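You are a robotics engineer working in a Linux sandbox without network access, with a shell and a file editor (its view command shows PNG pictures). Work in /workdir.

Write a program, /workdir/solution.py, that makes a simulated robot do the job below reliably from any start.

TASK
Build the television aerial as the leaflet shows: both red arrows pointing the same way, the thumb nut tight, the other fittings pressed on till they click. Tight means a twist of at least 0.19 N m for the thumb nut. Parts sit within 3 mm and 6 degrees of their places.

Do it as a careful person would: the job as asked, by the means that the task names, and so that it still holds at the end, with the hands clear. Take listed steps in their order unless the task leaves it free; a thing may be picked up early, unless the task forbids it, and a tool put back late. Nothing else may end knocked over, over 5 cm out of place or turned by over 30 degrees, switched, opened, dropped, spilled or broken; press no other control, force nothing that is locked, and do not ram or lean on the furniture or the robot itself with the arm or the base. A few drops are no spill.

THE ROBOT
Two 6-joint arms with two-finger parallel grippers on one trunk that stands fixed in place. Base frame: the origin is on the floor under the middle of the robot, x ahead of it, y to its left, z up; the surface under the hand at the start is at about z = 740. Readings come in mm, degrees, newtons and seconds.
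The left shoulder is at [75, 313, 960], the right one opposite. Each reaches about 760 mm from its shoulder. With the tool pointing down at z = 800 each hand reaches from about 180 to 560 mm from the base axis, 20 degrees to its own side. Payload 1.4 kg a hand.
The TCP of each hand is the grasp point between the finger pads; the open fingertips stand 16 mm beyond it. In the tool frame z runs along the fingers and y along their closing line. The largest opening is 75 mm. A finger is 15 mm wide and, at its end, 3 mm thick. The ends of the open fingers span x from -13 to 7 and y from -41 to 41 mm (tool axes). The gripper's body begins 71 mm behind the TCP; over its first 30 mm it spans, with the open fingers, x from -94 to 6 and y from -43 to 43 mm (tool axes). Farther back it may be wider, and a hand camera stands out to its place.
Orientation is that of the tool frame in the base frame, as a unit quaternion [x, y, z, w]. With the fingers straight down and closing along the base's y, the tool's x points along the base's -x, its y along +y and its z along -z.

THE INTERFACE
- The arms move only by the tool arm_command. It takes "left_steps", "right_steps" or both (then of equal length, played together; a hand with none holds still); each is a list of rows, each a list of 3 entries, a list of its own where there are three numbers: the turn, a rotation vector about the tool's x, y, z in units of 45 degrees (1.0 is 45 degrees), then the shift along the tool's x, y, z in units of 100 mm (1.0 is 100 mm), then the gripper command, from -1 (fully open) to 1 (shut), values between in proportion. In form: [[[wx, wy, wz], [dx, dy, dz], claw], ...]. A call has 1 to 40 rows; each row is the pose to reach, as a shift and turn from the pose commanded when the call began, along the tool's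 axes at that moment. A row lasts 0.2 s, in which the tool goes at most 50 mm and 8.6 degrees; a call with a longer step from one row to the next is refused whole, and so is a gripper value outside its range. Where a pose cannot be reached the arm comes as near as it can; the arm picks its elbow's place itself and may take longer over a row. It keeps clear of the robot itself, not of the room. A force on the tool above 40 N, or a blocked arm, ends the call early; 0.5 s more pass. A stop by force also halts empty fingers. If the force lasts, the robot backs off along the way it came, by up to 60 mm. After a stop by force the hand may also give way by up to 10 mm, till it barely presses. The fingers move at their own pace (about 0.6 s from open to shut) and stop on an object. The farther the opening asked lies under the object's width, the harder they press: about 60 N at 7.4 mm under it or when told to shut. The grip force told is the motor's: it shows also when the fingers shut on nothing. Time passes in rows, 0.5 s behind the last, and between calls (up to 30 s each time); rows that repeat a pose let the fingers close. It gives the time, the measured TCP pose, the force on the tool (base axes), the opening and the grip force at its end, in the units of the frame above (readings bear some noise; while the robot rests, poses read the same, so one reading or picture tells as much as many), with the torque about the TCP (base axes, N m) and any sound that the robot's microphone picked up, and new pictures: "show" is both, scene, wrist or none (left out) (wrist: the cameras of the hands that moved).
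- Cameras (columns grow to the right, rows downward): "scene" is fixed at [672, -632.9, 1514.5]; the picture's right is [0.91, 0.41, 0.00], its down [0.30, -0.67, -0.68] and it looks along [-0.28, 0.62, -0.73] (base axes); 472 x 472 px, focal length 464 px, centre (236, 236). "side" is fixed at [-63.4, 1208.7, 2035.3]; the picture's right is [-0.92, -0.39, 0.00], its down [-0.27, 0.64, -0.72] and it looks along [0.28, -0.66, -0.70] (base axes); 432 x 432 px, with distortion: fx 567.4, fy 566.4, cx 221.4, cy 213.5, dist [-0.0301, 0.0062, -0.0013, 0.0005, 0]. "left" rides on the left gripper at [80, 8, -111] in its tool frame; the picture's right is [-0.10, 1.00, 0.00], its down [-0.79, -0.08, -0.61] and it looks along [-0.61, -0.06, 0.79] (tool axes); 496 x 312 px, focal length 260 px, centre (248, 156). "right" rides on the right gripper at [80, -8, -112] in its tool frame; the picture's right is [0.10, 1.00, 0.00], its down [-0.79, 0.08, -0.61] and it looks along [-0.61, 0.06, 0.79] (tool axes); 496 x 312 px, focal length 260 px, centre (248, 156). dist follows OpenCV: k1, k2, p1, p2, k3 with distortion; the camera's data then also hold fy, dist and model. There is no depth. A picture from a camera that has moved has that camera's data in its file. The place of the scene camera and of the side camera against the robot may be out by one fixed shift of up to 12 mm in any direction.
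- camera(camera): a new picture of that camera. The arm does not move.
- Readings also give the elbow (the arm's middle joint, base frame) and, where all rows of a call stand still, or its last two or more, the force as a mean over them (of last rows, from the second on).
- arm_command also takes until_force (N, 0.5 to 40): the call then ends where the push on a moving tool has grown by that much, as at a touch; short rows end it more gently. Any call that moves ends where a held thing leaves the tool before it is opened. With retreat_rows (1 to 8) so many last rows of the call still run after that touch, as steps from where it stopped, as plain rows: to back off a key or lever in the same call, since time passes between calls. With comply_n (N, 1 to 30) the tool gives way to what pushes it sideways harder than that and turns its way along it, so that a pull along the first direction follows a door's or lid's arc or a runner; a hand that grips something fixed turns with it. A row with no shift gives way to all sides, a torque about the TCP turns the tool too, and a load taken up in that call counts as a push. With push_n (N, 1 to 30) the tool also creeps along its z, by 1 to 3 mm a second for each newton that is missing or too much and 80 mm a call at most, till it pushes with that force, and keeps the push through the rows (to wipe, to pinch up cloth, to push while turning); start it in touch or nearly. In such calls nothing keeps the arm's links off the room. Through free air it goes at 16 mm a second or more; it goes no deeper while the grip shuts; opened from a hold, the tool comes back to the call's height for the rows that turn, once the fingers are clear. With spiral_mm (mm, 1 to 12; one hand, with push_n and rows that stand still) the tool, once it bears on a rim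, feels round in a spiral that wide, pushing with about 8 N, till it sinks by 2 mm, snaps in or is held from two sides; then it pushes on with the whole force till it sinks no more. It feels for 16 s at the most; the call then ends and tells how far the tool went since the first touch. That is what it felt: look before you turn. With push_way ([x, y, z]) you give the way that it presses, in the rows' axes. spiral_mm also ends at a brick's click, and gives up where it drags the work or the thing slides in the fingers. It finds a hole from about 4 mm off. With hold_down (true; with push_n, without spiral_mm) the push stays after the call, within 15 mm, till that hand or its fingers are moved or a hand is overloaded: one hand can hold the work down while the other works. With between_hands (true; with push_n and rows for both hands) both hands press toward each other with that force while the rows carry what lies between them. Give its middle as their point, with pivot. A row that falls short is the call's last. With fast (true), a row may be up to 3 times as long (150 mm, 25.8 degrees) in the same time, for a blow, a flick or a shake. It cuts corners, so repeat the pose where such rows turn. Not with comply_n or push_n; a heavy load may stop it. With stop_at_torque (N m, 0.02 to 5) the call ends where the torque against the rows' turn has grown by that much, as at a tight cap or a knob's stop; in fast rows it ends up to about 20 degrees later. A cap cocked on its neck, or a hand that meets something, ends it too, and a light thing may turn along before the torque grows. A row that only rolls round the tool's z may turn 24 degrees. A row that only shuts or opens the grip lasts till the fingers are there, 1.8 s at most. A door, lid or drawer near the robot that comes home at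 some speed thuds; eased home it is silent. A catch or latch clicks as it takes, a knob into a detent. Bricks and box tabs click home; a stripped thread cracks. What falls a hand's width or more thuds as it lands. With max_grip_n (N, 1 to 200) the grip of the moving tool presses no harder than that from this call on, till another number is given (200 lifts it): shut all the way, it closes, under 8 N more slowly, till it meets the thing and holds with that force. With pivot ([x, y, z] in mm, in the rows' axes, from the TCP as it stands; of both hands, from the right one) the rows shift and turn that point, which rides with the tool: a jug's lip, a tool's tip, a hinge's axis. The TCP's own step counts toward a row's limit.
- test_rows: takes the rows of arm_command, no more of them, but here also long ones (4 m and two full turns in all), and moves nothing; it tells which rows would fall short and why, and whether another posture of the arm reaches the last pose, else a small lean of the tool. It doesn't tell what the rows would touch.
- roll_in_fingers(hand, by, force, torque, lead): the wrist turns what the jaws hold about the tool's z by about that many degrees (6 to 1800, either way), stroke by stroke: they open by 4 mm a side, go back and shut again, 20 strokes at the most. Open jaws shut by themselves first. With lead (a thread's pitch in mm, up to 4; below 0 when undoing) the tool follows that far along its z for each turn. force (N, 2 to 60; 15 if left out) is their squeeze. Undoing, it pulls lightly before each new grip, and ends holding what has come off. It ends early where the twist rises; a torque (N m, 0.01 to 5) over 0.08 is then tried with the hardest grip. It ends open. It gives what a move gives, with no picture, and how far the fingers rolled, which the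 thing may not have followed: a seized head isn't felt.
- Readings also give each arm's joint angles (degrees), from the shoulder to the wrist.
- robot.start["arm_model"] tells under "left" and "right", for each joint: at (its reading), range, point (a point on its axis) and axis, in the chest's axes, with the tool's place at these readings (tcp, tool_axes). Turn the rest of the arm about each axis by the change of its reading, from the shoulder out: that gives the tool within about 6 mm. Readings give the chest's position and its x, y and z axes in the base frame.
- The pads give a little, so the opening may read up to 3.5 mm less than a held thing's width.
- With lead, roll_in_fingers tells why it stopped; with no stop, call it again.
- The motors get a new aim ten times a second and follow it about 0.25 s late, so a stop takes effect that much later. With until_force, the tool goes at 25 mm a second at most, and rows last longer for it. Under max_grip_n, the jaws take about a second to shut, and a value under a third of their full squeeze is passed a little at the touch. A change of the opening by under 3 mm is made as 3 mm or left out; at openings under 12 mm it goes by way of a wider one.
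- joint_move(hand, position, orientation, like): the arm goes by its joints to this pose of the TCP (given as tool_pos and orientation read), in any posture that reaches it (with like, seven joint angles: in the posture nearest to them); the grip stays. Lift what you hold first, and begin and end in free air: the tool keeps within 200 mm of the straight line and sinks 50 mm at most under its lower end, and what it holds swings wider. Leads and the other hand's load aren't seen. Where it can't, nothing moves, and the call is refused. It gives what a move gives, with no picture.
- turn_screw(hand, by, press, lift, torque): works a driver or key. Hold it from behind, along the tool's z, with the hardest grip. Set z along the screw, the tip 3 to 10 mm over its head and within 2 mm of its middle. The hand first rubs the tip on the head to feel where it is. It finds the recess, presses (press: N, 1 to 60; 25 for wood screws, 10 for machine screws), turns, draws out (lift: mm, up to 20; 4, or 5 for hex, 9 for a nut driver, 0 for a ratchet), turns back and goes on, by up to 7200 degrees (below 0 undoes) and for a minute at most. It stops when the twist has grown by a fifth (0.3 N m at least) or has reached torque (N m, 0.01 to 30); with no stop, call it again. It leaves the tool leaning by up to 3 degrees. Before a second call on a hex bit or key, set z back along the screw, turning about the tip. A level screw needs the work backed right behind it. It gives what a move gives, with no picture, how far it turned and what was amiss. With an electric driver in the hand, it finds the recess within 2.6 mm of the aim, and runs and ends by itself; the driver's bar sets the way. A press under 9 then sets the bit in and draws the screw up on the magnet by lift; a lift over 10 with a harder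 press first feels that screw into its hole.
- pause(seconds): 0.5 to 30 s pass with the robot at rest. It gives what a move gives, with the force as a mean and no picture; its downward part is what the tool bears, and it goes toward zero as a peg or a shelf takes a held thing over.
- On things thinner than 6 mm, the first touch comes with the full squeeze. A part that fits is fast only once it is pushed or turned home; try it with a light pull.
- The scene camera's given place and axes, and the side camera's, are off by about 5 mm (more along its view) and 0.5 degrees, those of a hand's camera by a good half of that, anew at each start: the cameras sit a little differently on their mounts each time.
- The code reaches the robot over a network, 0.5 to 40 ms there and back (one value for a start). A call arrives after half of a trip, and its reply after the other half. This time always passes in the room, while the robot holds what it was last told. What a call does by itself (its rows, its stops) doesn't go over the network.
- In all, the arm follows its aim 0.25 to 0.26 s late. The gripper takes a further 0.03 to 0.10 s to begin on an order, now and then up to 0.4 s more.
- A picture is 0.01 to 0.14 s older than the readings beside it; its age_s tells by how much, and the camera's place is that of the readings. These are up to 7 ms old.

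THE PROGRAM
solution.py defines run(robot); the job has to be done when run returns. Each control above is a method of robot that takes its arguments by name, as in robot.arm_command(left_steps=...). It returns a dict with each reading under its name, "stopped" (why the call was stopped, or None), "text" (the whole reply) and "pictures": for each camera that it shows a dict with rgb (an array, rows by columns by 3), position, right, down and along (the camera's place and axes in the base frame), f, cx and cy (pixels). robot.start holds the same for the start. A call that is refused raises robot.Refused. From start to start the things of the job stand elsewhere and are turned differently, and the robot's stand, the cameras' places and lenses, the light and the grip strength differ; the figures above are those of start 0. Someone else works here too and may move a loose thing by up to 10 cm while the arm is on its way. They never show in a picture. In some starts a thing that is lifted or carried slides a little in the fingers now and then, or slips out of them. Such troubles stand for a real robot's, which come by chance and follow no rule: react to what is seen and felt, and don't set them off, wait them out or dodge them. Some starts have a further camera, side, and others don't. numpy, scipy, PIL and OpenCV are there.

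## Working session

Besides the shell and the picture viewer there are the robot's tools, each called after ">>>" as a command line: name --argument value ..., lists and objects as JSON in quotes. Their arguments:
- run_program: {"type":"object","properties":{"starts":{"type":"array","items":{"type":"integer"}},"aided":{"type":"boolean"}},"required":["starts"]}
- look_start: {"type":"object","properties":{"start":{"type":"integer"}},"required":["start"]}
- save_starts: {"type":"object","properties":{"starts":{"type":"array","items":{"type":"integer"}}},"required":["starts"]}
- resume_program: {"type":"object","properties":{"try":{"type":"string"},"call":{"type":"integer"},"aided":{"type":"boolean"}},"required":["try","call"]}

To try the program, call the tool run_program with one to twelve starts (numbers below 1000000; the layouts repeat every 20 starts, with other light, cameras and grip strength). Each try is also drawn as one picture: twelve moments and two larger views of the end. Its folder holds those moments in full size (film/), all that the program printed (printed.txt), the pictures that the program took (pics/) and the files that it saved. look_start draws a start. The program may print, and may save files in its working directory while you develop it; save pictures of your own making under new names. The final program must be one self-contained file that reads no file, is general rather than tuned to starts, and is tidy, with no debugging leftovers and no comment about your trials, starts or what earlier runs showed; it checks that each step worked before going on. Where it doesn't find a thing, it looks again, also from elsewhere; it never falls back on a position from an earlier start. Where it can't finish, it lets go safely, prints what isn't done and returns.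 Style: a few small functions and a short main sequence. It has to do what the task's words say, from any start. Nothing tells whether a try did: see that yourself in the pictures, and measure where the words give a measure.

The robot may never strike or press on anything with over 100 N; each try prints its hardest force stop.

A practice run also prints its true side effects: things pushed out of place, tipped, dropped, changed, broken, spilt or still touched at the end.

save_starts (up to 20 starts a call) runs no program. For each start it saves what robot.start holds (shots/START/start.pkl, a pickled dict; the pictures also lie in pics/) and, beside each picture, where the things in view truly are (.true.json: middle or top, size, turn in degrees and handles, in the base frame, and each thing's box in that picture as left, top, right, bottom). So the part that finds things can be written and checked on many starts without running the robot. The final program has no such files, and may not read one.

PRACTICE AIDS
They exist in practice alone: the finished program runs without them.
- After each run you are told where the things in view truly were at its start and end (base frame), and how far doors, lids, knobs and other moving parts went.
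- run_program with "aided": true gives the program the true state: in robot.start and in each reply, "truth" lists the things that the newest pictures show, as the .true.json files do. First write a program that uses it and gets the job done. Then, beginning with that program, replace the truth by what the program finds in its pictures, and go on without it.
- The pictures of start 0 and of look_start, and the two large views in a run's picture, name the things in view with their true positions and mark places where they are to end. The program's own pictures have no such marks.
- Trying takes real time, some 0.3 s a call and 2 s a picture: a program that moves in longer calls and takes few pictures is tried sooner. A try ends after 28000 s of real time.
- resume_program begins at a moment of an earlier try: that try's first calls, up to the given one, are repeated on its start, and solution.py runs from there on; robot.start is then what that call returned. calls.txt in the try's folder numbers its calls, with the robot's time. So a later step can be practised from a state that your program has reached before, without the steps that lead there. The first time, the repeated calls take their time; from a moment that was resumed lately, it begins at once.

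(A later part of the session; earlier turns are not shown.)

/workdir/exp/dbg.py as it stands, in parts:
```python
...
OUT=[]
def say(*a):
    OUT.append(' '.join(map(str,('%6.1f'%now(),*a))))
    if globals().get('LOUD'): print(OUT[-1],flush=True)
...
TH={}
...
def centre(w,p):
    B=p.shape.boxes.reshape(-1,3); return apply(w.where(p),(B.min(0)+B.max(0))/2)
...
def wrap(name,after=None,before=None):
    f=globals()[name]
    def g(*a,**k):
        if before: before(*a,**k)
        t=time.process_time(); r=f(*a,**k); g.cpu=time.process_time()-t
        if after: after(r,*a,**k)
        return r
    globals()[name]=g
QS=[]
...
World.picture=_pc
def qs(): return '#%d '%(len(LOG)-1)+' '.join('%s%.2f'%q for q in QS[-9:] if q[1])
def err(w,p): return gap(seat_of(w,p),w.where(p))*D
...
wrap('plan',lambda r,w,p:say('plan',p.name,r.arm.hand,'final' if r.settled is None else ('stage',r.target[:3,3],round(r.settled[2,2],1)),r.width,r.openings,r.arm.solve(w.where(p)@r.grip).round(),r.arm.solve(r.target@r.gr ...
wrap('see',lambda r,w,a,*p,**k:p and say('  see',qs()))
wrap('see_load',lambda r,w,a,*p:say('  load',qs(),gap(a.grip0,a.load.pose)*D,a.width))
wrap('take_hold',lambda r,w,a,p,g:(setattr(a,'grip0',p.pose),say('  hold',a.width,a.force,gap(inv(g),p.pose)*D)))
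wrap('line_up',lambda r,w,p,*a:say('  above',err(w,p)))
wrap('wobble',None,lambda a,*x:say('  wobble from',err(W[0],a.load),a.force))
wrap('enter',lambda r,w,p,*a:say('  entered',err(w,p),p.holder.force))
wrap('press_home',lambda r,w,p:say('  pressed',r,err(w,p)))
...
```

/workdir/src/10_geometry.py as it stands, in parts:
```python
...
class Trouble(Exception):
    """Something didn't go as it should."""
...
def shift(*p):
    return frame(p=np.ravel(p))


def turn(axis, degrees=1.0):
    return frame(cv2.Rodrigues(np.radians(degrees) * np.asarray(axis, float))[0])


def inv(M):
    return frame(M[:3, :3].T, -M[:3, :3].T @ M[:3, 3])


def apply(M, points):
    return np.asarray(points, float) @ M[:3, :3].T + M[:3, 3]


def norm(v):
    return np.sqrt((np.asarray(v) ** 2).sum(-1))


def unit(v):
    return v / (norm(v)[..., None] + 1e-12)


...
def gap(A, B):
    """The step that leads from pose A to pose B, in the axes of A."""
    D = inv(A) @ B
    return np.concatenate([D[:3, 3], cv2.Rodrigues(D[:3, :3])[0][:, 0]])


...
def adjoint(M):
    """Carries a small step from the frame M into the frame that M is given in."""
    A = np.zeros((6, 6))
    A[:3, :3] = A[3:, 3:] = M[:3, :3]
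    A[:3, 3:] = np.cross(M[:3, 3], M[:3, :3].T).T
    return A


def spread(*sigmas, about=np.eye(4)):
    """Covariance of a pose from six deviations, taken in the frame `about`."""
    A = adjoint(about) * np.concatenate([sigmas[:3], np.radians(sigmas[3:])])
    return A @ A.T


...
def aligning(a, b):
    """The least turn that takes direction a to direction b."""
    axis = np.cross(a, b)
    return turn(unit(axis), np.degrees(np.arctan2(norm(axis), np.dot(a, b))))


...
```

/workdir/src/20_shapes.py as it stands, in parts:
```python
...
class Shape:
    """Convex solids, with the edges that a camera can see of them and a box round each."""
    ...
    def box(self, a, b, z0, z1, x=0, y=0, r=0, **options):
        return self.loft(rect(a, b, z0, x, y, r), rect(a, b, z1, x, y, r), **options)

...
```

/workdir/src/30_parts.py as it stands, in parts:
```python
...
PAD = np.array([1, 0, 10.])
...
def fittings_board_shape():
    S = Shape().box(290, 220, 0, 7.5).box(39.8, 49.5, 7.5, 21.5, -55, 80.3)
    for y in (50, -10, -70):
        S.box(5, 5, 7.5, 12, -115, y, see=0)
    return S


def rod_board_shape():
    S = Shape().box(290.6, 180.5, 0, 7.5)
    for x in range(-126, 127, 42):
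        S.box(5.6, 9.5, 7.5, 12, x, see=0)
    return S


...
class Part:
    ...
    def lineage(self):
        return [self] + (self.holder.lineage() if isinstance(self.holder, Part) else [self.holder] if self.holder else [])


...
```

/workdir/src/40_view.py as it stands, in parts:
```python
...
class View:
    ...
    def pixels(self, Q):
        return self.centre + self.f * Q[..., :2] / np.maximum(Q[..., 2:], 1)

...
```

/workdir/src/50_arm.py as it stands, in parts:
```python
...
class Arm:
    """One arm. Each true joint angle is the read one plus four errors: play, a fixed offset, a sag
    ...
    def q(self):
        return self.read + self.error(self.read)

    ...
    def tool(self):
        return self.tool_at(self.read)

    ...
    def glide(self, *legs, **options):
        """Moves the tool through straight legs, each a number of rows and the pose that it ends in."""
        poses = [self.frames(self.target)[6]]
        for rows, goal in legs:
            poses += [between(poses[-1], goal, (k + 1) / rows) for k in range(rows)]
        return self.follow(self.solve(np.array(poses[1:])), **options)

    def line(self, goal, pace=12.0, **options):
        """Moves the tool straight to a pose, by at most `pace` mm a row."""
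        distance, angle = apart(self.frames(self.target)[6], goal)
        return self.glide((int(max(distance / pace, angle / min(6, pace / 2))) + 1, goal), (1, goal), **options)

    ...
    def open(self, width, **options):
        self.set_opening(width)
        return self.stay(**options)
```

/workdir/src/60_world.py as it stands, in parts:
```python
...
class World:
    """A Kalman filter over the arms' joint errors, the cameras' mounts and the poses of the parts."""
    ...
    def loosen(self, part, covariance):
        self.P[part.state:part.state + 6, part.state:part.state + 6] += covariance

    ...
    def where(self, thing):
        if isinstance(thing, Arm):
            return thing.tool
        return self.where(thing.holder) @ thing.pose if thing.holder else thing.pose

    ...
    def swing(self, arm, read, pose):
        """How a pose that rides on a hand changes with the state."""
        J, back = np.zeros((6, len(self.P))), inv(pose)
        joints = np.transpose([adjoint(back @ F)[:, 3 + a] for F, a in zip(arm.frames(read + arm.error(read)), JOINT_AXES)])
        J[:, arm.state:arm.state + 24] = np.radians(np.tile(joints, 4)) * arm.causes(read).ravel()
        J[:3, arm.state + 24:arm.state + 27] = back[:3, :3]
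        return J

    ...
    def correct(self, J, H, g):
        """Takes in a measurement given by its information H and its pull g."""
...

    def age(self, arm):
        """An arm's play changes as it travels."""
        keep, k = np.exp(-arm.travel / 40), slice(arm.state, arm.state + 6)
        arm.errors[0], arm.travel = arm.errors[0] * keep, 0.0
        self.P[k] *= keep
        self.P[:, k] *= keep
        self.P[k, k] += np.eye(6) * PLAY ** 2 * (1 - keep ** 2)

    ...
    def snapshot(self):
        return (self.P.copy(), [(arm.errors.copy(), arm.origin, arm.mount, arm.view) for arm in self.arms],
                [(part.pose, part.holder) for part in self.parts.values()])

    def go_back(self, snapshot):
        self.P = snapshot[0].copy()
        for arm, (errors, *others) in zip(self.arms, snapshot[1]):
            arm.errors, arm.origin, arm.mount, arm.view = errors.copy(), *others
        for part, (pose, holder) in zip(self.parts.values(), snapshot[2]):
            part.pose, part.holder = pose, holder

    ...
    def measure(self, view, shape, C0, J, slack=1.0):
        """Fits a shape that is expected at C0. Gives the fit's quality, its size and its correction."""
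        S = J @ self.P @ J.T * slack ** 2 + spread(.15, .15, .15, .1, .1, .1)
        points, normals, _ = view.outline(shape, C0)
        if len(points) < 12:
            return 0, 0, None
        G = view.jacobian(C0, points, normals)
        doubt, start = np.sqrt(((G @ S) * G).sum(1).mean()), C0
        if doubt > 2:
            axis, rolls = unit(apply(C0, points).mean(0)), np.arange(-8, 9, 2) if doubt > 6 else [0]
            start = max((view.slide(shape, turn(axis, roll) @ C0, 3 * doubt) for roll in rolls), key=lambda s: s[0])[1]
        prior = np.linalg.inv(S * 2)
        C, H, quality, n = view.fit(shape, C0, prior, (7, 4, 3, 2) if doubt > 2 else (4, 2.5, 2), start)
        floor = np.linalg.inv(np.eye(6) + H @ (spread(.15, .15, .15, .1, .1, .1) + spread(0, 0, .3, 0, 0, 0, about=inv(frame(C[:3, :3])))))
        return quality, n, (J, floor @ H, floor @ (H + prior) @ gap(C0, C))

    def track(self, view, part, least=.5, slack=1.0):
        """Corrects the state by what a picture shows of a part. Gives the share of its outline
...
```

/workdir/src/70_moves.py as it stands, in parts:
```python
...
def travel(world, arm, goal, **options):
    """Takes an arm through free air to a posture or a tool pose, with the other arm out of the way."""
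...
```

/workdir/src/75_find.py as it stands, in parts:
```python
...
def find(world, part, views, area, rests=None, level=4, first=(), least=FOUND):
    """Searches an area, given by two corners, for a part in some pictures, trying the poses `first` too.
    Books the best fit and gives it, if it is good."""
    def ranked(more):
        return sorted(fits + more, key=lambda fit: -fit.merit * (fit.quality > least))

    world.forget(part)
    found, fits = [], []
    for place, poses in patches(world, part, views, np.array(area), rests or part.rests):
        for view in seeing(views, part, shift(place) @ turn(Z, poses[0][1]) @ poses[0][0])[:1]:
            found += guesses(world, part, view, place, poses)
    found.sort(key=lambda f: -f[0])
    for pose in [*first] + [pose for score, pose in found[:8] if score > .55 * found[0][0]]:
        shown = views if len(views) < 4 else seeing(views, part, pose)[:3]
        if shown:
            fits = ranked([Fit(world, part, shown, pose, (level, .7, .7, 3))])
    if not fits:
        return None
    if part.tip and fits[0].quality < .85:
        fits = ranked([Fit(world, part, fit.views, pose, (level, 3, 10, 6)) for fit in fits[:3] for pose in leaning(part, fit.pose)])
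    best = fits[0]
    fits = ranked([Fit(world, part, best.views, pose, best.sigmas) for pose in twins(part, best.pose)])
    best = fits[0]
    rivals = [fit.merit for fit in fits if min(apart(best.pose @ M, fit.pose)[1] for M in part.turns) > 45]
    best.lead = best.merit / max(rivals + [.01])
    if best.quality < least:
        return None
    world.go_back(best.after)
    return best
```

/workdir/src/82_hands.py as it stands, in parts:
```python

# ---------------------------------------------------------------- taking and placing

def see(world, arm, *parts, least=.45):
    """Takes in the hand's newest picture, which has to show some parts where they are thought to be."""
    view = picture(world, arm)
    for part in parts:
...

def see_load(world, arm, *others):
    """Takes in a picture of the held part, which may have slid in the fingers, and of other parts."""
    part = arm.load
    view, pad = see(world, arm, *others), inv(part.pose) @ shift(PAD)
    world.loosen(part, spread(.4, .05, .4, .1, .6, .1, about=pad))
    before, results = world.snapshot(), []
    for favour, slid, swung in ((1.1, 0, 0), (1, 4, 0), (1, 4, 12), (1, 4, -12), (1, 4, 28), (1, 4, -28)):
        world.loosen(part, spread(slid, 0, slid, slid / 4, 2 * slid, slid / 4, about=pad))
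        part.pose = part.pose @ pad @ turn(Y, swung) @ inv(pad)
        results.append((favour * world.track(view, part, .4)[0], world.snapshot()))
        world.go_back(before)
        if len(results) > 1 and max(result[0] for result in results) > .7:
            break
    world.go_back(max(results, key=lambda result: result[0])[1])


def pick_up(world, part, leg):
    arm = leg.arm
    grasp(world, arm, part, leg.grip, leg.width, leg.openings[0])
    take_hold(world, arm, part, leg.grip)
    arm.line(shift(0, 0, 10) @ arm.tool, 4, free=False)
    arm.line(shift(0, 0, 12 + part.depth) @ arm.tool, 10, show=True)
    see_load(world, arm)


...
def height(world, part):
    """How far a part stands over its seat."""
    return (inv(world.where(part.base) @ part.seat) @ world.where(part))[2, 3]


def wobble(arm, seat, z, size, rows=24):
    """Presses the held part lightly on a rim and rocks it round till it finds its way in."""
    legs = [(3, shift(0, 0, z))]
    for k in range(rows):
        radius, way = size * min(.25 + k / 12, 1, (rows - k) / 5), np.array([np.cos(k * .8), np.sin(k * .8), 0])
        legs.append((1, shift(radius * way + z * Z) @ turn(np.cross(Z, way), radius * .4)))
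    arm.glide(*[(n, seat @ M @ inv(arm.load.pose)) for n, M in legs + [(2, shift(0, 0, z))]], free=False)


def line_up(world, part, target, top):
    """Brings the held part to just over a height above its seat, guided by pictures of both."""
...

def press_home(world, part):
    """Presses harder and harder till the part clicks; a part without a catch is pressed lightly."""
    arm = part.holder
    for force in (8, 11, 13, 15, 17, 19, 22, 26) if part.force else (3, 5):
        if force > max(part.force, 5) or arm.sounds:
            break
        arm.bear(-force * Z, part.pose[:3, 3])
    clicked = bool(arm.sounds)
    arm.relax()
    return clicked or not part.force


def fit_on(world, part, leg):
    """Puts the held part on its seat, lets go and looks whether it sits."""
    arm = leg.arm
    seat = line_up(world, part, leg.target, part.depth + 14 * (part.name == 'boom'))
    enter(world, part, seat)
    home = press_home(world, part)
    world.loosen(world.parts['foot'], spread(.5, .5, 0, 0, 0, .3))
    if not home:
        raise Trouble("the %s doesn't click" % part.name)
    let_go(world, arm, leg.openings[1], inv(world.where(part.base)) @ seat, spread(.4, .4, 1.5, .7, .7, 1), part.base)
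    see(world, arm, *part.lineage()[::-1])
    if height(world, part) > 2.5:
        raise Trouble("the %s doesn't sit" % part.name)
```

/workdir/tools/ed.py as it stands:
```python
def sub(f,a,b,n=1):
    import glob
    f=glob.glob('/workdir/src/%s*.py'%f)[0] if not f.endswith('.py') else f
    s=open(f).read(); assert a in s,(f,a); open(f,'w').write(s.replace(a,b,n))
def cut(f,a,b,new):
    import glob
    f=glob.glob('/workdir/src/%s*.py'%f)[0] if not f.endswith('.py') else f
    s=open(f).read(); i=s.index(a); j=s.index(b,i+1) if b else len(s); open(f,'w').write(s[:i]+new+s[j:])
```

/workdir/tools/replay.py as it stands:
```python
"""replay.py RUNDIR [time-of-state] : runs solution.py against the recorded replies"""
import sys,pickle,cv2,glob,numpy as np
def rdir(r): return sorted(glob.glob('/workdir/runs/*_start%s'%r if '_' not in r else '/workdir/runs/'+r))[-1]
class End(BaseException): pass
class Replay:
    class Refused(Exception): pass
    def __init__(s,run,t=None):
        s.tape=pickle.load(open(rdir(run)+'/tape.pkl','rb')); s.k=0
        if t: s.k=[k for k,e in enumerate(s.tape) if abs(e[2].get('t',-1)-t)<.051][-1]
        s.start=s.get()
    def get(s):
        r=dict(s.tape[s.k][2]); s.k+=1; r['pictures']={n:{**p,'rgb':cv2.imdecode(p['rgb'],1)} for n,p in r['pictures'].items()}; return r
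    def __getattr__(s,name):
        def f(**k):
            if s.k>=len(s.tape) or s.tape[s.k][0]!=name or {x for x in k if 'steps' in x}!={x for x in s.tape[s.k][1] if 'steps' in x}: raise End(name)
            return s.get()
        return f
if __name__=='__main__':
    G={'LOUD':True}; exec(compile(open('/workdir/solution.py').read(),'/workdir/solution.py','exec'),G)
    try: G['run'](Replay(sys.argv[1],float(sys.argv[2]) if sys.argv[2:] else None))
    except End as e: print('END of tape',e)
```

>>> run_program --starts '[20,21,23]' --aided true

```text
start 20: the program ran to its end; ended at 94 s after 30 calls; force stops 0; side effects: ae mast is still touched; picture: runs/029_start20/film.png
truly, at the start (base frame, mm): aerial foot middle [468.0, -45.0, 759.0], turned -29.0 degrees; aerial boom middle [320.0, 57.0, 749.0], turned -90.0 degrees; thick washer middle [374.0, -211.0, 750.0], turned -1.0 degrees; aerial mast middle [418.0, -199.0, 815.0], turned -92.0 degrees; gain knob middle [351.0, -394.0, 753.0], turned -172.0 degrees; thumb nut middle [415.0, -264.0, 755.0], turned -33.0 degrees; reflector grid middle [589.0, -286.0, 797.0], turned -2.0 degrees; loop dipole middle [509.0, -283.0, 760.0], turned -2.0 degrees; dipole lid middle [389.0, -318.0, 754.0], turned 106.0 degrees; director rod middle [396.0, 374.0, 760.0], turned 2.0 degrees; director rod middle [522.0, 379.0, 760.0], turned 2.0 degrees; director rod middle [354.0, 372.0, 760.0], turned 2.0 degrees; director rod middle [477.0, 336.0, 755.0], turned 4.0 degrees; director rod middle [312.0, 370.0, 760.0], turned 2.0 degrees; director rod middle [438.0, 376.0, 760.0], turned 2.0 degrees; director rod middle [595.0, 420.0, 751.0], turned 4.0 degrees
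truly, at the end (base frame, mm): aerial foot middle [468.0, -45.0, 759.0], turned -29.0 degrees; aerial boom middle [320.0, 57.0, 749.0], turned -90.0 degrees; thick washer middle [374.0, -211.0, 750.0], turned -1.0 degrees; aerial mast middle [470.0, -41.0, 835.0], turned -29.0 degrees; gain knob middle [351.0, -394.0, 753.0], turned -172.0 degrees; thumb nut middle [415.0, -264.0, 755.0], turned -33.0 degrees; reflector grid middle [589.0, -286.0, 797.0], turned -2.0 degrees; loop dipole middle [509.0, -283.0, 760.0], turned -2.0 degrees; dipole lid middle [389.0, -318.0, 754.0], turned 106.0 degrees; director rod middle [396.0, 374.0, 760.0], turned 2.0 degrees; director rod middle [522.0, 379.0, 760.0], turned 2.0 degrees; director rod middle [354.0, 372.0, 760.0], turned 2.0 degrees; director rod middle [477.0, 336.0, 755.0], turned 4.0 degrees; director rod middle [312.0, 370.0, 760.0], turned 2.0 degrees; director rod middle [438.0, 376.0, 760.0], turned 2.0 degrees; director rod middle [595.0, 420.0, 751.0], turned 4.0 degrees
Trouble("the mast doesn't go in")

start 21: the program ran to its end; ended at 134 s after 51 calls; force stops 0; side effects: ae knob is still touched; picture: runs/029_start21/film.png
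truly, at the start (base frame, mm): aerial foot middle [505.0, 102.0, 759.0], turned 85.0 degrees; aerial boom middle [358.0, 111.0, 749.0], turned -83.0 degrees; thick washer middle [379.0, -173.0, 750.0], turned 90.0 degrees; aerial mast middle [439.0, -143.0, 815.0], turned -90.0 degrees; gain knob middle [369.0, -130.0, 756.0], turned -44.0 degrees; thumb nut middle [379.0, -233.0, 755.0], turned 90.0 degrees; reflector grid middle [614.0, -224.0, 797.0], turned 0.0 degrees; loop dipole middle [534.0, -224.0, 760.0], turned 0.0 degrees; dipole lid middle [449.0, -263.0, 754.0], turned 0.0 degrees; director rod middle [449.0, 437.0, 755.0], turned 180.0 degrees; director rod middle [573.0, 455.0, 760.0], turned 0.0 degrees; director rod middle [405.0, 456.0, 760.0], turned 0.0 degrees; director rod middle [531.0, 455.0, 760.0], turned 0.0 degrees; director rod middle [363.0, 456.0, 760.0], turned 0.0 degrees; director rod middle [489.0, 456.0, 760.0], turned 0.0 degrees; director rod middle [653.0, 455.0, 748.0], turned -50.0 degrees
truly, at the end (base frame, mm): aerial foot middle [505.0, 102.0, 759.0], turned 85.0 degrees; aerial boom middle [358.0, 111.0, 749.0], turned -83.0 degrees; thick washer middle [379.0, -173.0, 750.0], turned 90.0 degrees; aerial mast middle [505.0, 102.0, 815.0], turned -94.0 degrees; gain knob middle [520.0, 43.0, 787.0], turned -23.0 degrees; thumb nut middle [379.0, -233.0, 755.0], turned 90.0 degrees; reflector grid middle [614.0, -224.0, 797.0], turned 0.0 degrees; loop dipole middle [534.0, -224.0, 760.0], turned 0.0 degrees; dipole lid middle [449.0, -263.0, 754.0], turned 0.0 degrees; director rod middle [449.0, 437.0, 755.0], turned 180.0 degrees; director rod middle [573.0, 455.0, 760.0], turned 0.0 degrees; director rod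 middle [405.0, 456.0, 760.0], turned 0.0 degrees; director rod middle [531.0, 455.0, 760.0], turned 0.0 degrees; director rod middle [363.0, 456.0, 760.0], turned 0.0 degrees; director rod middle [489.0, 456.0, 760.0], turned 0.0 degrees; director rod middle [653.0, 455.0, 748.0], turned -50.0 degrees
Trouble("the knob doesn't go in")

start 23: the program ran to its end; ended at 136 s after 50 calls; force stops 0; side effects: ae knob is still touched; picture: runs/029_start23/film.png
truly, at the start (base frame, mm): aerial foot middle [379.0, -1.0, 759.0], turned 125.0 degrees; aerial boom middle [214.0, -3.0, 749.0], turned -93.0 degrees; thick washer middle [220.0, -278.0, 750.0], turned 90.0 degrees; aerial mast middle [280.0, -248.0, 815.0], turned -90.0 degrees; gain knob middle [324.0, -226.0, 756.0], turned 103.0 degrees; thumb nut middle [220.0, -338.0, 755.0], turned 90.0 degrees; reflector grid middle [455.0, -328.0, 797.0], turned 0.0 degrees; loop dipole middle [375.0, -328.0, 760.0], turned 0.0 degrees; dipole lid middle [314.0, -319.0, 754.0], turned 106.0 degrees; director rod middle [297.0, 343.0, 760.0], turned -6.0 degrees; director rod middle [422.0, 330.0, 760.0], turned -6.0 degrees; director rod middle [257.0, 300.0, 755.0], turned 170.0 degrees; director rod middle [380.0, 334.0, 760.0], turned -6.0 degrees; director rod middle [213.0, 352.0, 760.0], turned -6.0 degrees; director rod middle [338.0, 338.0, 760.0], turned -6.0 degrees; director rod middle [464.0, 325.0, 760.0], turned -6.0 degrees
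truly, at the end (base frame, mm): aerial foot middle [379.0, -1.0, 759.0], turned 125.0 degrees; aerial boom middle [214.0, -3.0, 749.0], turned -93.0 degrees; thick washer middle [220.0, -278.0, 750.0], turned 90.0 degrees; aerial mast middle [379.0, -1.0, 815.0], turned 125.0 degrees; gain knob middle [431.0, -45.0, 787.0], turned 90.0 degrees; thumb nut middle [220.0, -338.0, 755.0], turned 90.0 degrees; reflector grid middle [455.0, -328.0, 797.0], turned 0.0 degrees; loop dipole middle [375.0, -328.0, 760.0], turned 0.0 degrees; dipole lid middle [314.0, -319.0, 754.0], turned 106.0 degrees; director rod middle [297.0, 343.0, 760.0], turned -6.0 degrees; director rod middle [422.0, 330.0, 760.0], turned -6.0 degrees; director rod middle [257.0, 300.0, 755.0], turned 170.0 degrees; director rod middle [380.0, 334.0, 760.0], turned -6.0 degrees; director rod middle [213.0, 352.0, 760.0], turned -6.0 degrees; director rod middle [338.0, 338.0, 760.0], turned -6.0 degrees; director rod middle [464.0, 325.0, 760.0], turned -6.0 degrees
Trouble("the knob doesn't go in")
```

```bash
cd /workdir && cat > lg <<'E'
#!/bin/bash
# lg start [tail]
d=$(ls -d /workdir/runs/*_start$1 | tail -1); echo "== $d"; grep -v "^ *[0-9.]* survey" $d/log.txt | grep -v '^  File\|^    [a-z~]\|^Traceback' | tail -${2:-1000} | sed 's/  */ /g; s/\[ /[/g' | cut -c1-${3:-190}
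E
chmod +x lg; ./lg 20; ./lg 21; ./lg 23
```

```text
== /workdir/runs/029_start20
 31.5 SAVED survey call 15
 54.7 examine True mast(416 -199 817 y88 t1) T(418 -199 815 y-92 t0 z748) #14
 54.7 plan mast right final 24.6 [40.6, 40.6] [15. 26. 105. 40. 3. 17.] [33. 51. 64. 57. -5. -28.] cpu0.1
 58.8 see #15 foot0.79 fitt0.72 mast0.69
 60.2 see #16 foot0.76 fitt0.71 mast0.72
 63.8 hold 24.1 [-1.3 0.4 0.2] [-0. -0.15 0.03 -0.02 0. 0. ]
 66.5 load #17 foot0.79 fitt0.69 mast0.80 mast0.80 [-0.79 0.46 0.8 -0.84 0.44 0.22] 24.1
 70.2 see #18 foot0.89 rod 0.88 foot0.89
 70.2 load #18 foot0.89 rod 0.88 foot0.89 mast0.79 mast0.78 [-0.73 0.53 0.92 -0.91 0.43 0.29] 24.1
 71.7 see #19 foot0.89 rod 0.92 foot0.89
 71.7 load #19 foot0.89 rod 0.92 foot0.89 mast0.76 mast0.77 [-0.76 0.57 1.02 -0.95 0.45 0.31] 24.1
 73.1 above [-0.46 -1.55 24.18 -0.04 0.1 0.05]
 75.0 wobble from [-0.48 -1.93 22.75 -0.19 0.06 0.05] [2.9 2.7 4.8]
 81.4 wobble from [-1.99 -2.18 22.77 -0.49 0.65 0.01] [0.3 -0.9 1.8]
 87.7 wobble from [-2.62 -2.52 22.84 -0.64 0.59 -0.14] [1.4 1.4 2.2]
 94.2 Traceback (most recent call last):
<run_path>.Trouble: the mast doesn't go in

== /workdir/runs/029_start21
 28.4 SAVED survey call 15
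 53.8 examine True mast(438 -142 817 y90 t1) T(439 -143 815 y-90 t0 z748) #14
 53.8 plan mast right final 24.6 [40.6, 40.6] [30. 12. 136. -12. 23. 21.] [51. 57. 60. 31. 39. 44.] cpu0.1
 60.0 see #15 foot0.77 fitt0.77 mast0.84
 61.5 see #16 foot0.71 fitt0.80 mast0.90
 65.1 hold 24.1 [-1.5 -0.3 -0.3] [0. -1.01 0.95 -0.37 -0. 0. ]
 67.8 load #17 foot0.75 fitt0.79 mast0.71 mast0.81 [0.47 -0.56 -8.98 -0.86 -0.26 -0.15] 24.1
 71.6 see #18 foot0.97 foot0.97
 71.6 load #18 foot0.97 foot0.97 mast0.82 mast0.81 [0.47 -0.99 -9.01 -1.04 -0.24 -0.21] 24.1
 73.2 see #19 foot0.98 fitt0.92 foot0.98
 73.2 load #19 foot0.98 fitt0.92 foot0.98 mast0.79 mast0.80 [0.45 -1.09 -8.93 -1.21 -0.23 -0.35] 24.1
 74.5 above [-1.11 0.58 22.88 -0.08 0.39 0.03]
 79.2 entered [-0.99 0.09 1.77 -0.16 0.17 0.37] [-2.3 -1.8 1.9]
 85.8 ! right None ['heard: snap'] False [1.4 3. 16.8] 24.1
 87.2 pressed True [0.25 -2.22 0.42 -0.97 -0.66 1.09]
 90.0 see #20 foot0.95 fitt0.90 rod 0.91 foot0.96 mast0.86
 90.0 SITS mast(503 103 815 y85 t1) T(505 102 815 y-94 t0 z748) [-0.37 -0.04 1.43 -0.13 -0.03 0.31]
 90.0 SAVED mast call 36
 90.0 SAVED foot call 36
 94.9 examine True knob(366 -130 758 y2 t4) T(369 -130 756 y-44 t0 z748) #21
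 94.9 plan knob right final 22 [38, 38] [28. 21. 145. -22. -3. -3.] [34. 51. 84. 7. -13. -16.] cpu0.5
 99.3 see #22 foot0.75 fitt0.82 rod 0.77 knob0.73
 100.7 see #23 foot0.74 fitt0.76 rod 0.77 knob0.72
 104.4 hold 22.8 [-1. -0.1 1.1] [-1.1 -0.64 0.05 -0.22 0.38 -0. ]
 107.0 load #24 foot0.75 fitt0.80 rod 0.76 knob0.89 knob0.88 [-1.04 -0.25 1.08 1.63 -0.76 -0.01] 22.8
 110.5 see #25 foot0.82 rod 0.86 foot0.82
 110.5 load #25 foot0.82 rod 0.86 foot0.82 knob0.77 knob0.74 [-1.62 -0.59 1.2 1.27 -0.25 -0.03] 22.8
 112.1 see #26 foot0.72 rod 0.86 foot0.72
 112.1 load #26 foot0.72 rod 0.86 foot0.72 knob0.79 knob0.78 [-2.11 -0.85 1.31 1.18 -0.04 -0.05] 22.8
 113.4 above [-0.67 0. 13.38 0.01 0.19 -0. ]
 115.4 wobble from [2.53 0.9 11.85 0.12 -0.66 0. ] [0.2 0.3 1.5]
 121.7 wobble from [4.01 2.26 12.13 0.69 -1.1 0.01] [0.2 -1. 2.3]
 128.0 wobble from [3.81 2.45 12.54 0.62 -1.14 0.01] [2.9 2. -0.1]
 134.3 Traceback (most recent call last):
<run_path>.Trouble: the knob doesn't go in

== /workdir/runs/029_start23
 31.6 SAVED survey call 15
 55.4 examine True mast(279 -246 817 y90 t1) T(280 -248 815 y-90 t0 z748) #14
 55.4 plan mast right final 15.6 [31.6, 31.6] [22. 5. 131. 44. -0. -68.] [36. 44. 75. 62. -1. 91.] cpu0.1
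 61.7 see #15 foot0.74 fitt0.87 mast0.74
 63.1 see #16 foot0.74 fitt0.88 mast0.74
 66.8 hold 15.1 [-0.7 -0.6 0.9] [0.39 -0. 0.91 -0. -0.23 -0. ]
 69.7 load #17 foot0.74 fitt0.85 mast0.70 mast0.70 [2.53 -0.94 0.61 -0.53 -1.42 0.11] 15.1
 75.7 see #18 foot0.76 fitt0.83 foot0.76
 75.7 load #18 foot0.76 fitt0.83 foot0.76 mast0.77 mast0.77 [2.43 -0.83 0.91 -0.45 -1.47 0.15] 15.1
 77.3 see #19 foot0.82 fitt0.82 foot0.82
 77.3 load #19 foot0.82 fitt0.82 foot0.82 mast0.75 mast0.73 [2.37 -0.83 0.98 -0.44 -1.48 0.14] 15.1
 78.4 above [0.04 -0.84 21.56 -0.12 -0.28 -0.09]
 83.1 entered [-0.31 -0.14 3.39 0.17 -0.13 -0.09] [0.4 0.3 3.6]
 88.4 ! right None ['heard: snap'] False [-0.8 0.2 15.4] 15.1
 89.7 pressed True [0.97 0.19 2.18 0.21 -0.25 0.42]
 92.6 see #20 foot0.71 fitt0.81 foot0.72 mast0.74
 92.6 SITS mast(379 1 816 y-55 t1) T(379 -1 815 y125 t0 z748) [-0.33 -0.27 2.15 -0.35 -0.41 0.45]
 92.6 SAVED mast call 35
 92.6 SAVED foot call 35
 97.1 examine True knob(321 -223 758 y7 t6) T(324 -226 756 y103 t0 z748) #21
 97.1 plan knob right final 22 [38, 38] [15. 22. 133. 16. 11. 52.] [36. 52. 74. 55. 19. 91.] cpu1.0
 100.5 see #22 foot0.64 fitt0.82 knob0.77
 101.9 see #23 foot0.52 fitt0.76 knob0.72
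 105.5 hold 22.3 [-0.6 -0.7 -0.8] [-0.14 0.14 -0.41 0.06 0.06 -0. ]
 108.2 load #24 foot0.54 fitt0.83 knob0.84 knob0.85 [-0.13 0.04 1.13 -0.15 -0.08 -0.02] 22.3
 112.3 see #25 foot0.91 fitt0.90 foot0.92
 112.3 load #25 foot0.91 fitt0.90 foot0.92 knob0.83 knob0.85 [-0.25 0.14 1.2 0.12 -0.31 -0.03] 22.3
 113.8 see #26 foot0.92 fitt0.92 foot0.94
 113.8 load #26 foot0.92 fitt0.92 foot0.94 knob0.84 knob0.83 [-0.45 0.28 1.39 0.24 -0.29 -0.03] 22.3
 115.2 above [0.52 -1.25 13.54 -0.19 -0.18 -0. ]
 117.2 wobble from [0.24 -0.88 13.23 -0.21 -0.17 -0. ] [1.5 0.1 5.1]
 123.5 wobble from [0.81 -0.77 13.37 -0.01 -0.09 -0. ] [0.2 0. 3.4]
 129.9 wobble from [1.83 1.33 13.32 0.38 -0.45 0. ] [1.2 0.4 3.9]
 136.2 Traceback (most recent call last):
<run_path>.Trouble: the knob doesn't go in
```

```bash
cd /workdir && python - <<'E'
exec(open('/workdir/tools/ed.py').read())
cut('60',"        floor = np.linalg.inv(np.eye(6) + H @ (spread(.15","        return quality, n, (J","""        sight = points.mean(0) - inv(C)[:3, 3]
        width = view.pixels(apply(C, points)).std(0).mean()
        blur = spread(.15, .15, .2 + .3 * norm(sight) / width, .15, .15, .15, about=shift(points.mean(0)) @ aligning(Z, unit(sight)))
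        floor = np.linalg.inv(np.eye(6) + H @ blur)
""")
sub('75',"(level, .7, .7, 3)","(level, .25, .3, 3)")
sub('30',"S = Shape().box(290, 220, 0, 7.5).box(39.8, 49.5, 7.5, 21.5, -55, 80.3)","S = Shape().box(290, 220, .3, 8).box(39.8, 49.5, 8, 22, -55, 80.3)")
sub('30',"S.box(5, 5, 7.5, 12, -115","S.box(5, 5, 8, 12.5, -115")
sub('30',"Shape().box(290.6, 180.5, 0, 7.5)","Shape().box(290.6, 180.5, .3, 8)")
sub('30',"S.box(5.6, 9.5, 7.5, 12, x","S.box(5.6, 9.5, 8, 12.5, x")
s=open('src/30_parts.py').read().replace(', 7.5)',', 8)').replace('.3, 8)','0, 8)').replace('-55, 80, 8)','-55, 80.3, 8)'); open('src/30_parts.py','w').write(s)
E
grep -n "80\.3\|80, 8\|800" src/30_parts.py; ./mk dbg r1; for s in 20 21 23; do python tools/replay.py $s | grep "examine\|above\|wobble\|pressed\|SITS\|END\|hold\|Error" | sed 's/  */ /g' | cut -c1-150; done
```

```text
79:    S = Shape().box(290, 220, 0, 8).box(39.8, 49.5, 8, 22, -55, 80.3)
164:        Part('mast', mast_shape(), 2, [BLACK], (SIDEWAYS, FORWARD), home=shift(-55, 800, 8) @ turn(Z, 90)),
 if part.pose is not None and examine(world, part):
 File "/workdir/solution.py", line 1374, in examine
 if part.pose is not None and examine(world, part):
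 File "/workdir/solution.py", line 1374, in examine
```

```bash
cd /workdir && sed -i 's/shift(-55, 800, 8)/shift(-55, 80.3, 8)/' src/30_parts.py; ./mk dbg r1; cat > rp <<'E'
#!/bin/bash
# rp pattern starts... : replays
p=$1; shift; export OMP_NUM_THREADS=1 OPENBLAS_NUM_THREADS=1
printf '%s\n' "$@" | xargs -P2 -I{} sh -c "python /workdir/tools/replay.py \$(echo {} | tr @ ' ') > /tmp/rp_{}.txt 2>&1"
for s in "$@"; do echo "== $s"; grep "$p\|END\|Error\|Trouble" /tmp/rp_$s.txt | grep -v '^  File\|^    [a-z~]' | sed 's/  */ /g; s/\[ /[/g' | cut -c1-${W:-150}; done
E
chmod +x rp; ./rp "examine\|above\|wobble\|pressed\|SITS\|hold" 20 21 23
```

```text
== 20
 54.7 examine True mast(416 -199 816 y88 t1) T(418 -199 815 y-92 t0 z748) #14
 63.8 hold 24.1 [-1.3 0.4 0.2] [-0. -0.06 -1.08 -0.09 0. 0. ]
 73.1 above [-0.32 -2.15 23.38 -0.02 0.12 -0.02]
 75.0 wobble from [-0.36 -2.57 21.94 -0.17 0.08 -0.02] [2.9 2.7 4.8]
 81.4 wobble from [-1.89 -2.89 21.96 -0.47 0.66 -0.07] [0.3 -0.9 1.8]
 87.7 wobble from [-2.53 -3.22 22.03 -0.62 0.61 -0.22] [1.4 1.4 2.2]
Trouble: the mast doesn't go in
Trouble("the mast doesn't go in")
== 21
 53.8 examine True mast(439 -143 815 y90 t0) T(439 -143 815 y-90 t0 z748) #14
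 65.1 hold 24.1 [-1.5 -0.3 -0.3] [0. -2.58 0.61 -1.13 -0. 0. ]
 74.5 above [-0.92 0.46 22.94 -0.02 0.46 0.07]
 87.2 pressed True [0.54 -2.27 0.42 -0.9 -0.6 1.12]
 90.0 SITS mast(505 103 816 y85 t1) T(505 102 815 y-94 t0 z748) [-0.36 0.85 1.6 0.14 0.04 0.01]
 94.9 examine True knob(368 -129 757 y-1 t5) T(369 -130 756 y-44 t0 z748) #21
Trouble: the right arm was stopped on its way
Trouble('the right arm was stopped on its way')
== 23
 55.4 examine True mast(279 -247 816 y90 t1) T(280 -248 815 y-90 t0 z748) #14
 66.8 hold 15.1 [-0.7 -0.6 0.9] [2.48 -0. -1.19 -0. -0.84 -0. ]
 78.4 above [0.85 -0.66 20.1 -0.24 -0.08 0.12]
 89.7 pressed True [1.68 0.36 0.72 0.1 -0.05 0.63]
 92.6 SITS mast(378 0 815 y-55 t1) T(379 -1 815 y125 t0 z748) [-0.15 -0.19 -0.14 -0.47 0.04 0.39]
Trouble: the right arm was stopped on its way
Trouble('the right arm was stopped on its way')
```

```bash
cd /workdir && python - <<'E'
exec(open('/workdir/tools/ed.py').read())
cut('82',"def see_load","def pick_up",'''def see_load(world, arm, *others):
    """Takes in a picture of the held part, which may have slid down in the fingers, and of other parts."""
    part = arm.load
    view, pad = see(world, arm, *others), inv(part.pose) @ shift(PAD)
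    down = pad @ aligning(Z, unit(-arm.tool[2, :3] * [1, 0, 1]))
    world.loosen(part, spread(.15, .05, .15, .1, .3, .1, about=pad))
    before, results = world.snapshot(), []
    for favour, slid, swung in ((1.12, 0, 0), (1, 5, 0), (1, 5, 12), (1, 5, -12), (1, 5, 28), (1, 5, -28)):
        world.loosen(part, spread(slid / 5, 0, slid, slid / 5, 2 * slid, slid / 5, about=down))
        part.pose = part.pose @ pad @ turn(Y, swung) @ inv(pad)
        results.append((favour * world.track(view, part, .4)[0], world.snapshot()))
        world.go_back(before)
        if len(results) > 1 and max(result[0] for result in results) > .7:
            break
    world.go_back(max(results, key=lambda result: result[0])[1])


''')
cut('82',"def wobble","def press_home",'''def carry_to(world, part, goal, pace, **options):
    """Moves a held part straight to a pose that is given in the frame of its base."""
    return part.holder.line(world.where(part.base) @ goal @ inv(part.pose), pace, **options)


def miss(world, part, goal):
    return gap(world.where(part.base) @ goal, world.where(part))


def hover(world, part, goal):
    """Brings a held part to a pose in free air, guided by pictures of it and its base."""
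    arm = part.holder
    for _ in range(3):
        carry_to(world, part, goal @ shift(2 * Z), 6, show=True)
        see_load(world, arm, *part.base.lineage()[::-1])
        if norm(miss(world, part, goal @ shift(2 * Z)) * [1, 1, 1, 70, 70, 70]) < 4:
            break
    for _ in range(4):
        arm.target = arm.q
        carry_to(world, part, goal, 2)
        if norm(miss(world, part, goal)[:2]) < .6:
            break


def stir(world, part, goal, size, rows=36):
    """Rubs the held part slowly round on a rim, rocking it a little, so that it finds its way in."""
    poses = []
    for k in range(rows):
        radius, way = size * min(.4 + k / 20, 1, (rows - 1 - k) / 10), np.array([np.cos(k * .5), np.sin(k * .5), 0])
        poses.append(world.where(part.base) @ goal @ shift(radius * way) @ turn(np.cross(Z, way), radius * .5))
    part.holder.glide(*[(1, pose @ inv(part.pose)) for pose in poses], free=False)


def enter(world, part, seat):
    """Lowers the held part till it is on its way onto the seat. Where it lands on the rim,
    that tells its true height; it is rubbed round there, lifted and tried again a little aside."""
    def inside():
        return height(world, part) < part.depth - 2

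    arm = part.holder
    for aside, size in zip(ASIDE, itertools.cycle((3, 4, 5))):
        goal = shift(*aside, 0) @ seat
        hover(world, part, goal @ shift(0, 0, part.depth + 3))
        arm.sounds.clear()
        carry_to(world, part, goal @ shift(0, 0, part.depth - 4), 1.2, free=False)
        if not inside():
            world.touch(part, height(world, part) - part.depth)
            stir(world, part, goal @ shift(0, 0, part.depth - 3.3), size)
        if inside():
            return carry_to(world, part, seat @ shift(0, 0, -2.5), 2, free=False)
        world.loosen(world.parts['foot'], spread(.3, .3, 0, 0, 0, .3))
        arm.line(shift(4 * Z) @ arm.tool, 3, free=False)
    raise Trouble("the %s doesn't go in" % part.name)


''')
sub('82',"# ---------------------------------------------------------------- taking and placing\n","# ---------------------------------------------------------------- taking and placing\n\nASIDE = ((0, 0), (0, 0), (2, 0), (-2, 0), (0, 2), (0, -2), (2.5, 2.5), (-2.5, -2.5), (2.5, -2.5), (-2.5, 2.5))\n\n")
sub('82',"""    seat = line_up(world, part, leg.target, part.depth + 14 * (part.name == 'boom'))
    enter(world, part, seat)
""","""    seat = inv(world.where(part.base)) @ leg.target
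    arrive(world, part, seat)
    enter(world, part, seat)
""")
sub('82',"inv(world.where(part.base)) @ seat, spread(.4","seat, spread(.4")
sub('82',"def press_home",'''def arrive(world, part, seat):
    """Carries the held part to over its seat; the boom has to pass the mast's screw first."""
    arm, top = part.holder, part.depth + 14 * (part.name == 'boom')
    travel(world, arm, world.where(part.base) @ seat @ shift(0, 0, top + 22) @ inv(part.pose), show=True)
    see_load(world, arm, *part.base.lineage()[::-1])
    if top > part.depth:
        hover(world, part, seat @ shift(0, 0, top + 3))


def press_home''')
sub('60',"    def age(self, arm):",'''    def touch(self, part, excess):
        """Takes in that a held part stands lower over its base than thought, by `excess`."""
        pose, J = self.where(part), np.zeros((6, len(self.P)))
        for sign, start in ((1, part), (-1, part.base)):
            for link in start.lineage():
                if isinstance(link, Arm):
                    J += self.swing(link, link.read, pose)
                else:
                    J[:, link.state:link.state + 6] = sign * adjoint(inv(pose) @ self.where(link))
        self.correct(J[2:3], np.eye(1) / .5 ** 2, np.array([-excess / .5 ** 2]))

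    def age(self, arm):''')
f='/workdir/exp/dbg.py'
cut(f,"wrap('line_up'","wrap('enter'",'''def rel(w,p):
    B=w.parts['boom'] if p.base.name in('boom','dipole') else w.parts['foot']; b=B.name
    if p.name not in TH or b not in TH: return ''
    return 'estErr',(centre(w,p)-centre(w,B)-np.subtract(TH[p.name]['centre'],TH[b]['centre'])).round(1)
_sl=see_load
def see_load(w,a,*o):
    _sl(w,a,*o)
    if o: OUT[-1]+=' '+str(rel(w,a.load)[1:])
wrap('hover',lambda r,w,p,g:say('  above',miss(w,p,g)*D,(p.holder.target-p.holder.q)))
wrap('stir',lambda r,w,p,*x:say('  stirred',err(w,p),p.holder.force))
_touch=World.touch
def _tc(w,p,e):
    a=err(w,p); _touch(w,p,e); say('  rim',a[:3],'->',err(w,p)[:3],p.holder.force)
World.touch=_tc
if globals().get('LOUD'):
    _fo=Arm.follow; Arm.follow=lambda *a,**k:_fo(*a,**k) or True
''')
sub(f,"wrap('see',lambda r,w,a,*p,**k:p and say('  see',qs()))","wrap('see',lambda r,w,a,*p,**k:p and not a.load and say('  see',qs()))")
sub(f,"for q in QS[-9:] if q[1])","for q in dict(QS).items() if q[1] and q[0] not in('fitt','rod '))")
E
./mk dbg r1
```

```text
(no output)
```

>>> run_program --starts '[20,21,23]' --aided true

```text
start 20: the program ran to its end; ended at 163 s after 72 calls; force stops 0; side effects: ae knob is still touched; picture: runs/030_start20/film.png
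truly, at the start (base frame, mm): aerial foot middle [468.0, -45.0, 759.0], turned -29.0 degrees; aerial boom middle [320.0, 57.0, 749.0], turned -90.0 degrees; thick washer middle [374.0, -211.0, 750.0], turned -1.0 degrees; aerial mast middle [418.0, -199.0, 815.0], turned -92.0 degrees; gain knob middle [351.0, -394.0, 753.0], turned -172.0 degrees; thumb nut middle [415.0, -264.0, 755.0], turned -33.0 degrees; reflector grid middle [589.0, -286.0, 797.0], turned -2.0 degrees; loop dipole middle [509.0, -283.0, 760.0], turned -2.0 degrees; dipole lid middle [389.0, -318.0, 754.0], turned 106.0 degrees; director rod middle [396.0, 374.0, 760.0], turned 2.0 degrees; director rod middle [522.0, 379.0, 760.0], turned 2.0 degrees; director rod middle [354.0, 372.0, 760.0], turned 2.0 degrees; director rod middle [477.0, 336.0, 755.0], turned 4.0 degrees; director rod middle [312.0, 370.0, 760.0], turned 2.0 degrees; director rod middle [438.0, 376.0, 760.0], turned 2.0 degrees; director rod middle [595.0, 420.0, 751.0], turned 4.0 degrees
truly, at the end (base frame, mm): aerial foot middle [438.0, 28.0, 759.0], turned 70.0 degrees; aerial boom middle [320.0, 57.0, 749.0], turned -90.0 degrees; thick washer middle [374.0, -210.0, 750.0], turned -1.0 degrees; aerial mast middle [438.0, 28.0, 815.0], turned 70.0 degrees; gain knob middle [431.0, -35.0, 777.0], turned 57.0 degrees; thumb nut middle [415.0, -263.0, 755.0], turned -33.0 degrees; reflector grid middle [589.0, -286.0, 797.0], turned -2.0 degrees; loop dipole middle [509.0, -283.0, 760.0], turned -3.0 degrees; dipole lid middle [388.0, -317.0, 754.0], turned 105.0 degrees; director rod middle [396.0, 374.0, 760.0], turned 2.0 degrees; director rod middle [522.0, 379.0, 760.0], turned 2.0 degrees; director rod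 middle [354.0, 372.0, 760.0], turned 2.0 degrees; director rod middle [477.0, 336.0, 755.0], turned 4.0 degrees; director rod middle [312.0, 370.0, 760.0], turned 2.0 degrees; director rod middle [438.0, 376.0, 760.0], turned 2.0 degrees; director rod middle [595.0, 420.0, 751.0], turned 4.0 degrees
Trouble("the knob doesn't click")

start 21: the program ran to its end; ended at 301 s after 128 calls; force stops 0; side effects: none; picture: runs/030_start21/film.png
truly, at the start (base frame, mm): aerial foot middle [505.0, 102.0, 759.0], turned 85.0 degrees; aerial boom middle [358.0, 111.0, 749.0], turned -83.0 degrees; thick washer middle [379.0, -173.0, 750.0], turned 90.0 degrees; aerial mast middle [439.0, -143.0, 815.0], turned -90.0 degrees; gain knob middle [369.0, -130.0, 756.0], turned -44.0 degrees; thumb nut middle [379.0, -233.0, 755.0], turned 90.0 degrees; reflector grid middle [614.0, -224.0, 797.0], turned 0.0 degrees; loop dipole middle [534.0, -224.0, 760.0], turned 0.0 degrees; dipole lid middle [449.0, -263.0, 754.0], turned 0.0 degrees; director rod middle [449.0, 437.0, 755.0], turned 180.0 degrees; director rod middle [573.0, 455.0, 760.0], turned 0.0 degrees; director rod middle [405.0, 456.0, 760.0], turned 0.0 degrees; director rod middle [531.0, 455.0, 760.0], turned 0.0 degrees; director rod middle [363.0, 456.0, 760.0], turned 0.0 degrees; director rod middle [489.0, 456.0, 760.0], turned 0.0 degrees; director rod middle [653.0, 455.0, 748.0], turned -50.0 degrees
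truly, at the end (base frame, mm): aerial foot middle [505.0, 102.0, 759.0], turned 85.0 degrees; aerial boom middle [505.0, 106.0, 868.0], turned 85.0 degrees; thick washer middle [379.0, -173.0, 750.0], turned 90.0 degrees; aerial mast middle [505.0, 102.0, 815.0], turned -95.0 degrees; gain knob middle [514.0, 39.0, 776.0], turned 29.0 degrees; thumb nut middle [379.0, -233.0, 755.0], turned 90.0 degrees; reflector grid middle [614.0, -224.0, 797.0], turned 0.0 degrees; loop dipole middle [534.0, -224.0, 760.0], turned 0.0 degrees; dipole lid middle [449.0, -263.0, 754.0], turned 0.0 degrees; director rod middle [449.0, 437.0, 755.0], turned 180.0 degrees; director rod middle [573.0, 455.0, 760.0], turned 0.0 degrees; director rod middle [405.0, 456.0, 760.0], turned 0.0 degrees; director rod middle [531.0, 455.0, 760.0], turned 0.0 degrees; director rod middle [363.0, 456.0, 760.0], turned 0.0 degrees; director rod middle [489.0, 456.0, 760.0], turned 0.0 degrees; director rod middle [653.0, 455.0, 748.0], turned -50.0 degrees
Trouble('the fingers have missed the mast')

start 23: the program ran to its end; ended at 150 s after 61 calls; force stops 0; side effects: ae knob is still touched; picture: runs/030_start23/film.png
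truly, at the start (base frame, mm): aerial foot middle [379.0, -1.0, 759.0], turned 125.0 degrees; aerial boom middle [214.0, -3.0, 749.0], turned -93.0 degrees; thick washer middle [220.0, -278.0, 750.0], turned 90.0 degrees; aerial mast middle [280.0, -248.0, 815.0], turned -90.0 degrees; gain knob middle [324.0, -226.0, 756.0], turned 103.0 degrees; thumb nut middle [220.0, -338.0, 755.0], turned 90.0 degrees; reflector grid middle [455.0, -328.0, 797.0], turned 0.0 degrees; loop dipole middle [375.0, -328.0, 760.0], turned 0.0 degrees; dipole lid middle [314.0, -319.0, 754.0], turned 106.0 degrees; director rod middle [297.0, 343.0, 760.0], turned -6.0 degrees; director rod middle [422.0, 330.0, 760.0], turned -6.0 degrees; director rod middle [257.0, 300.0, 755.0], turned 170.0 degrees; director rod middle [380.0, 334.0, 760.0], turned -6.0 degrees; director rod middle [213.0, 352.0, 760.0], turned -6.0 degrees; director rod middle [338.0, 338.0, 760.0], turned -6.0 degrees; director rod middle [464.0, 325.0, 760.0], turned -6.0 degrees
truly, at the end (base frame, mm): aerial foot middle [379.0, -1.0, 759.0], turned 125.0 degrees; aerial boom middle [214.0, -3.0, 749.0], turned -93.0 degrees; thick washer middle [220.0, -278.0, 750.0], turned 90.0 degrees; aerial mast middle [379.0, -1.0, 815.0], turned 125.0 degrees; gain knob middle [426.0, -43.0, 779.0], turned 82.0 degrees; thumb nut middle [220.0, -338.0, 755.0], turned 90.0 degrees; reflector grid middle [455.0, -328.0, 797.0], turned 0.0 degrees; loop dipole middle [375.0, -328.0, 760.0], turned 0.0 degrees; dipole lid middle [314.0, -319.0, 754.0], turned 106.0 degrees; director rod middle [297.0, 343.0, 760.0], turned -6.0 degrees; director rod middle [422.0, 330.0, 760.0], turned -6.0 degrees; director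 rod middle [257.0, 300.0, 755.0], turned 170.0 degrees; director rod middle [380.0, 334.0, 760.0], turned -6.0 degrees; director rod middle [213.0, 352.0, 760.0], turned -6.0 degrees; director rod middle [338.0, 338.0, 760.0], turned -6.0 degrees; director rod middle [464.0, 325.0, 760.0], turned -6.0 degrees
Trouble("the knob doesn't click")
```

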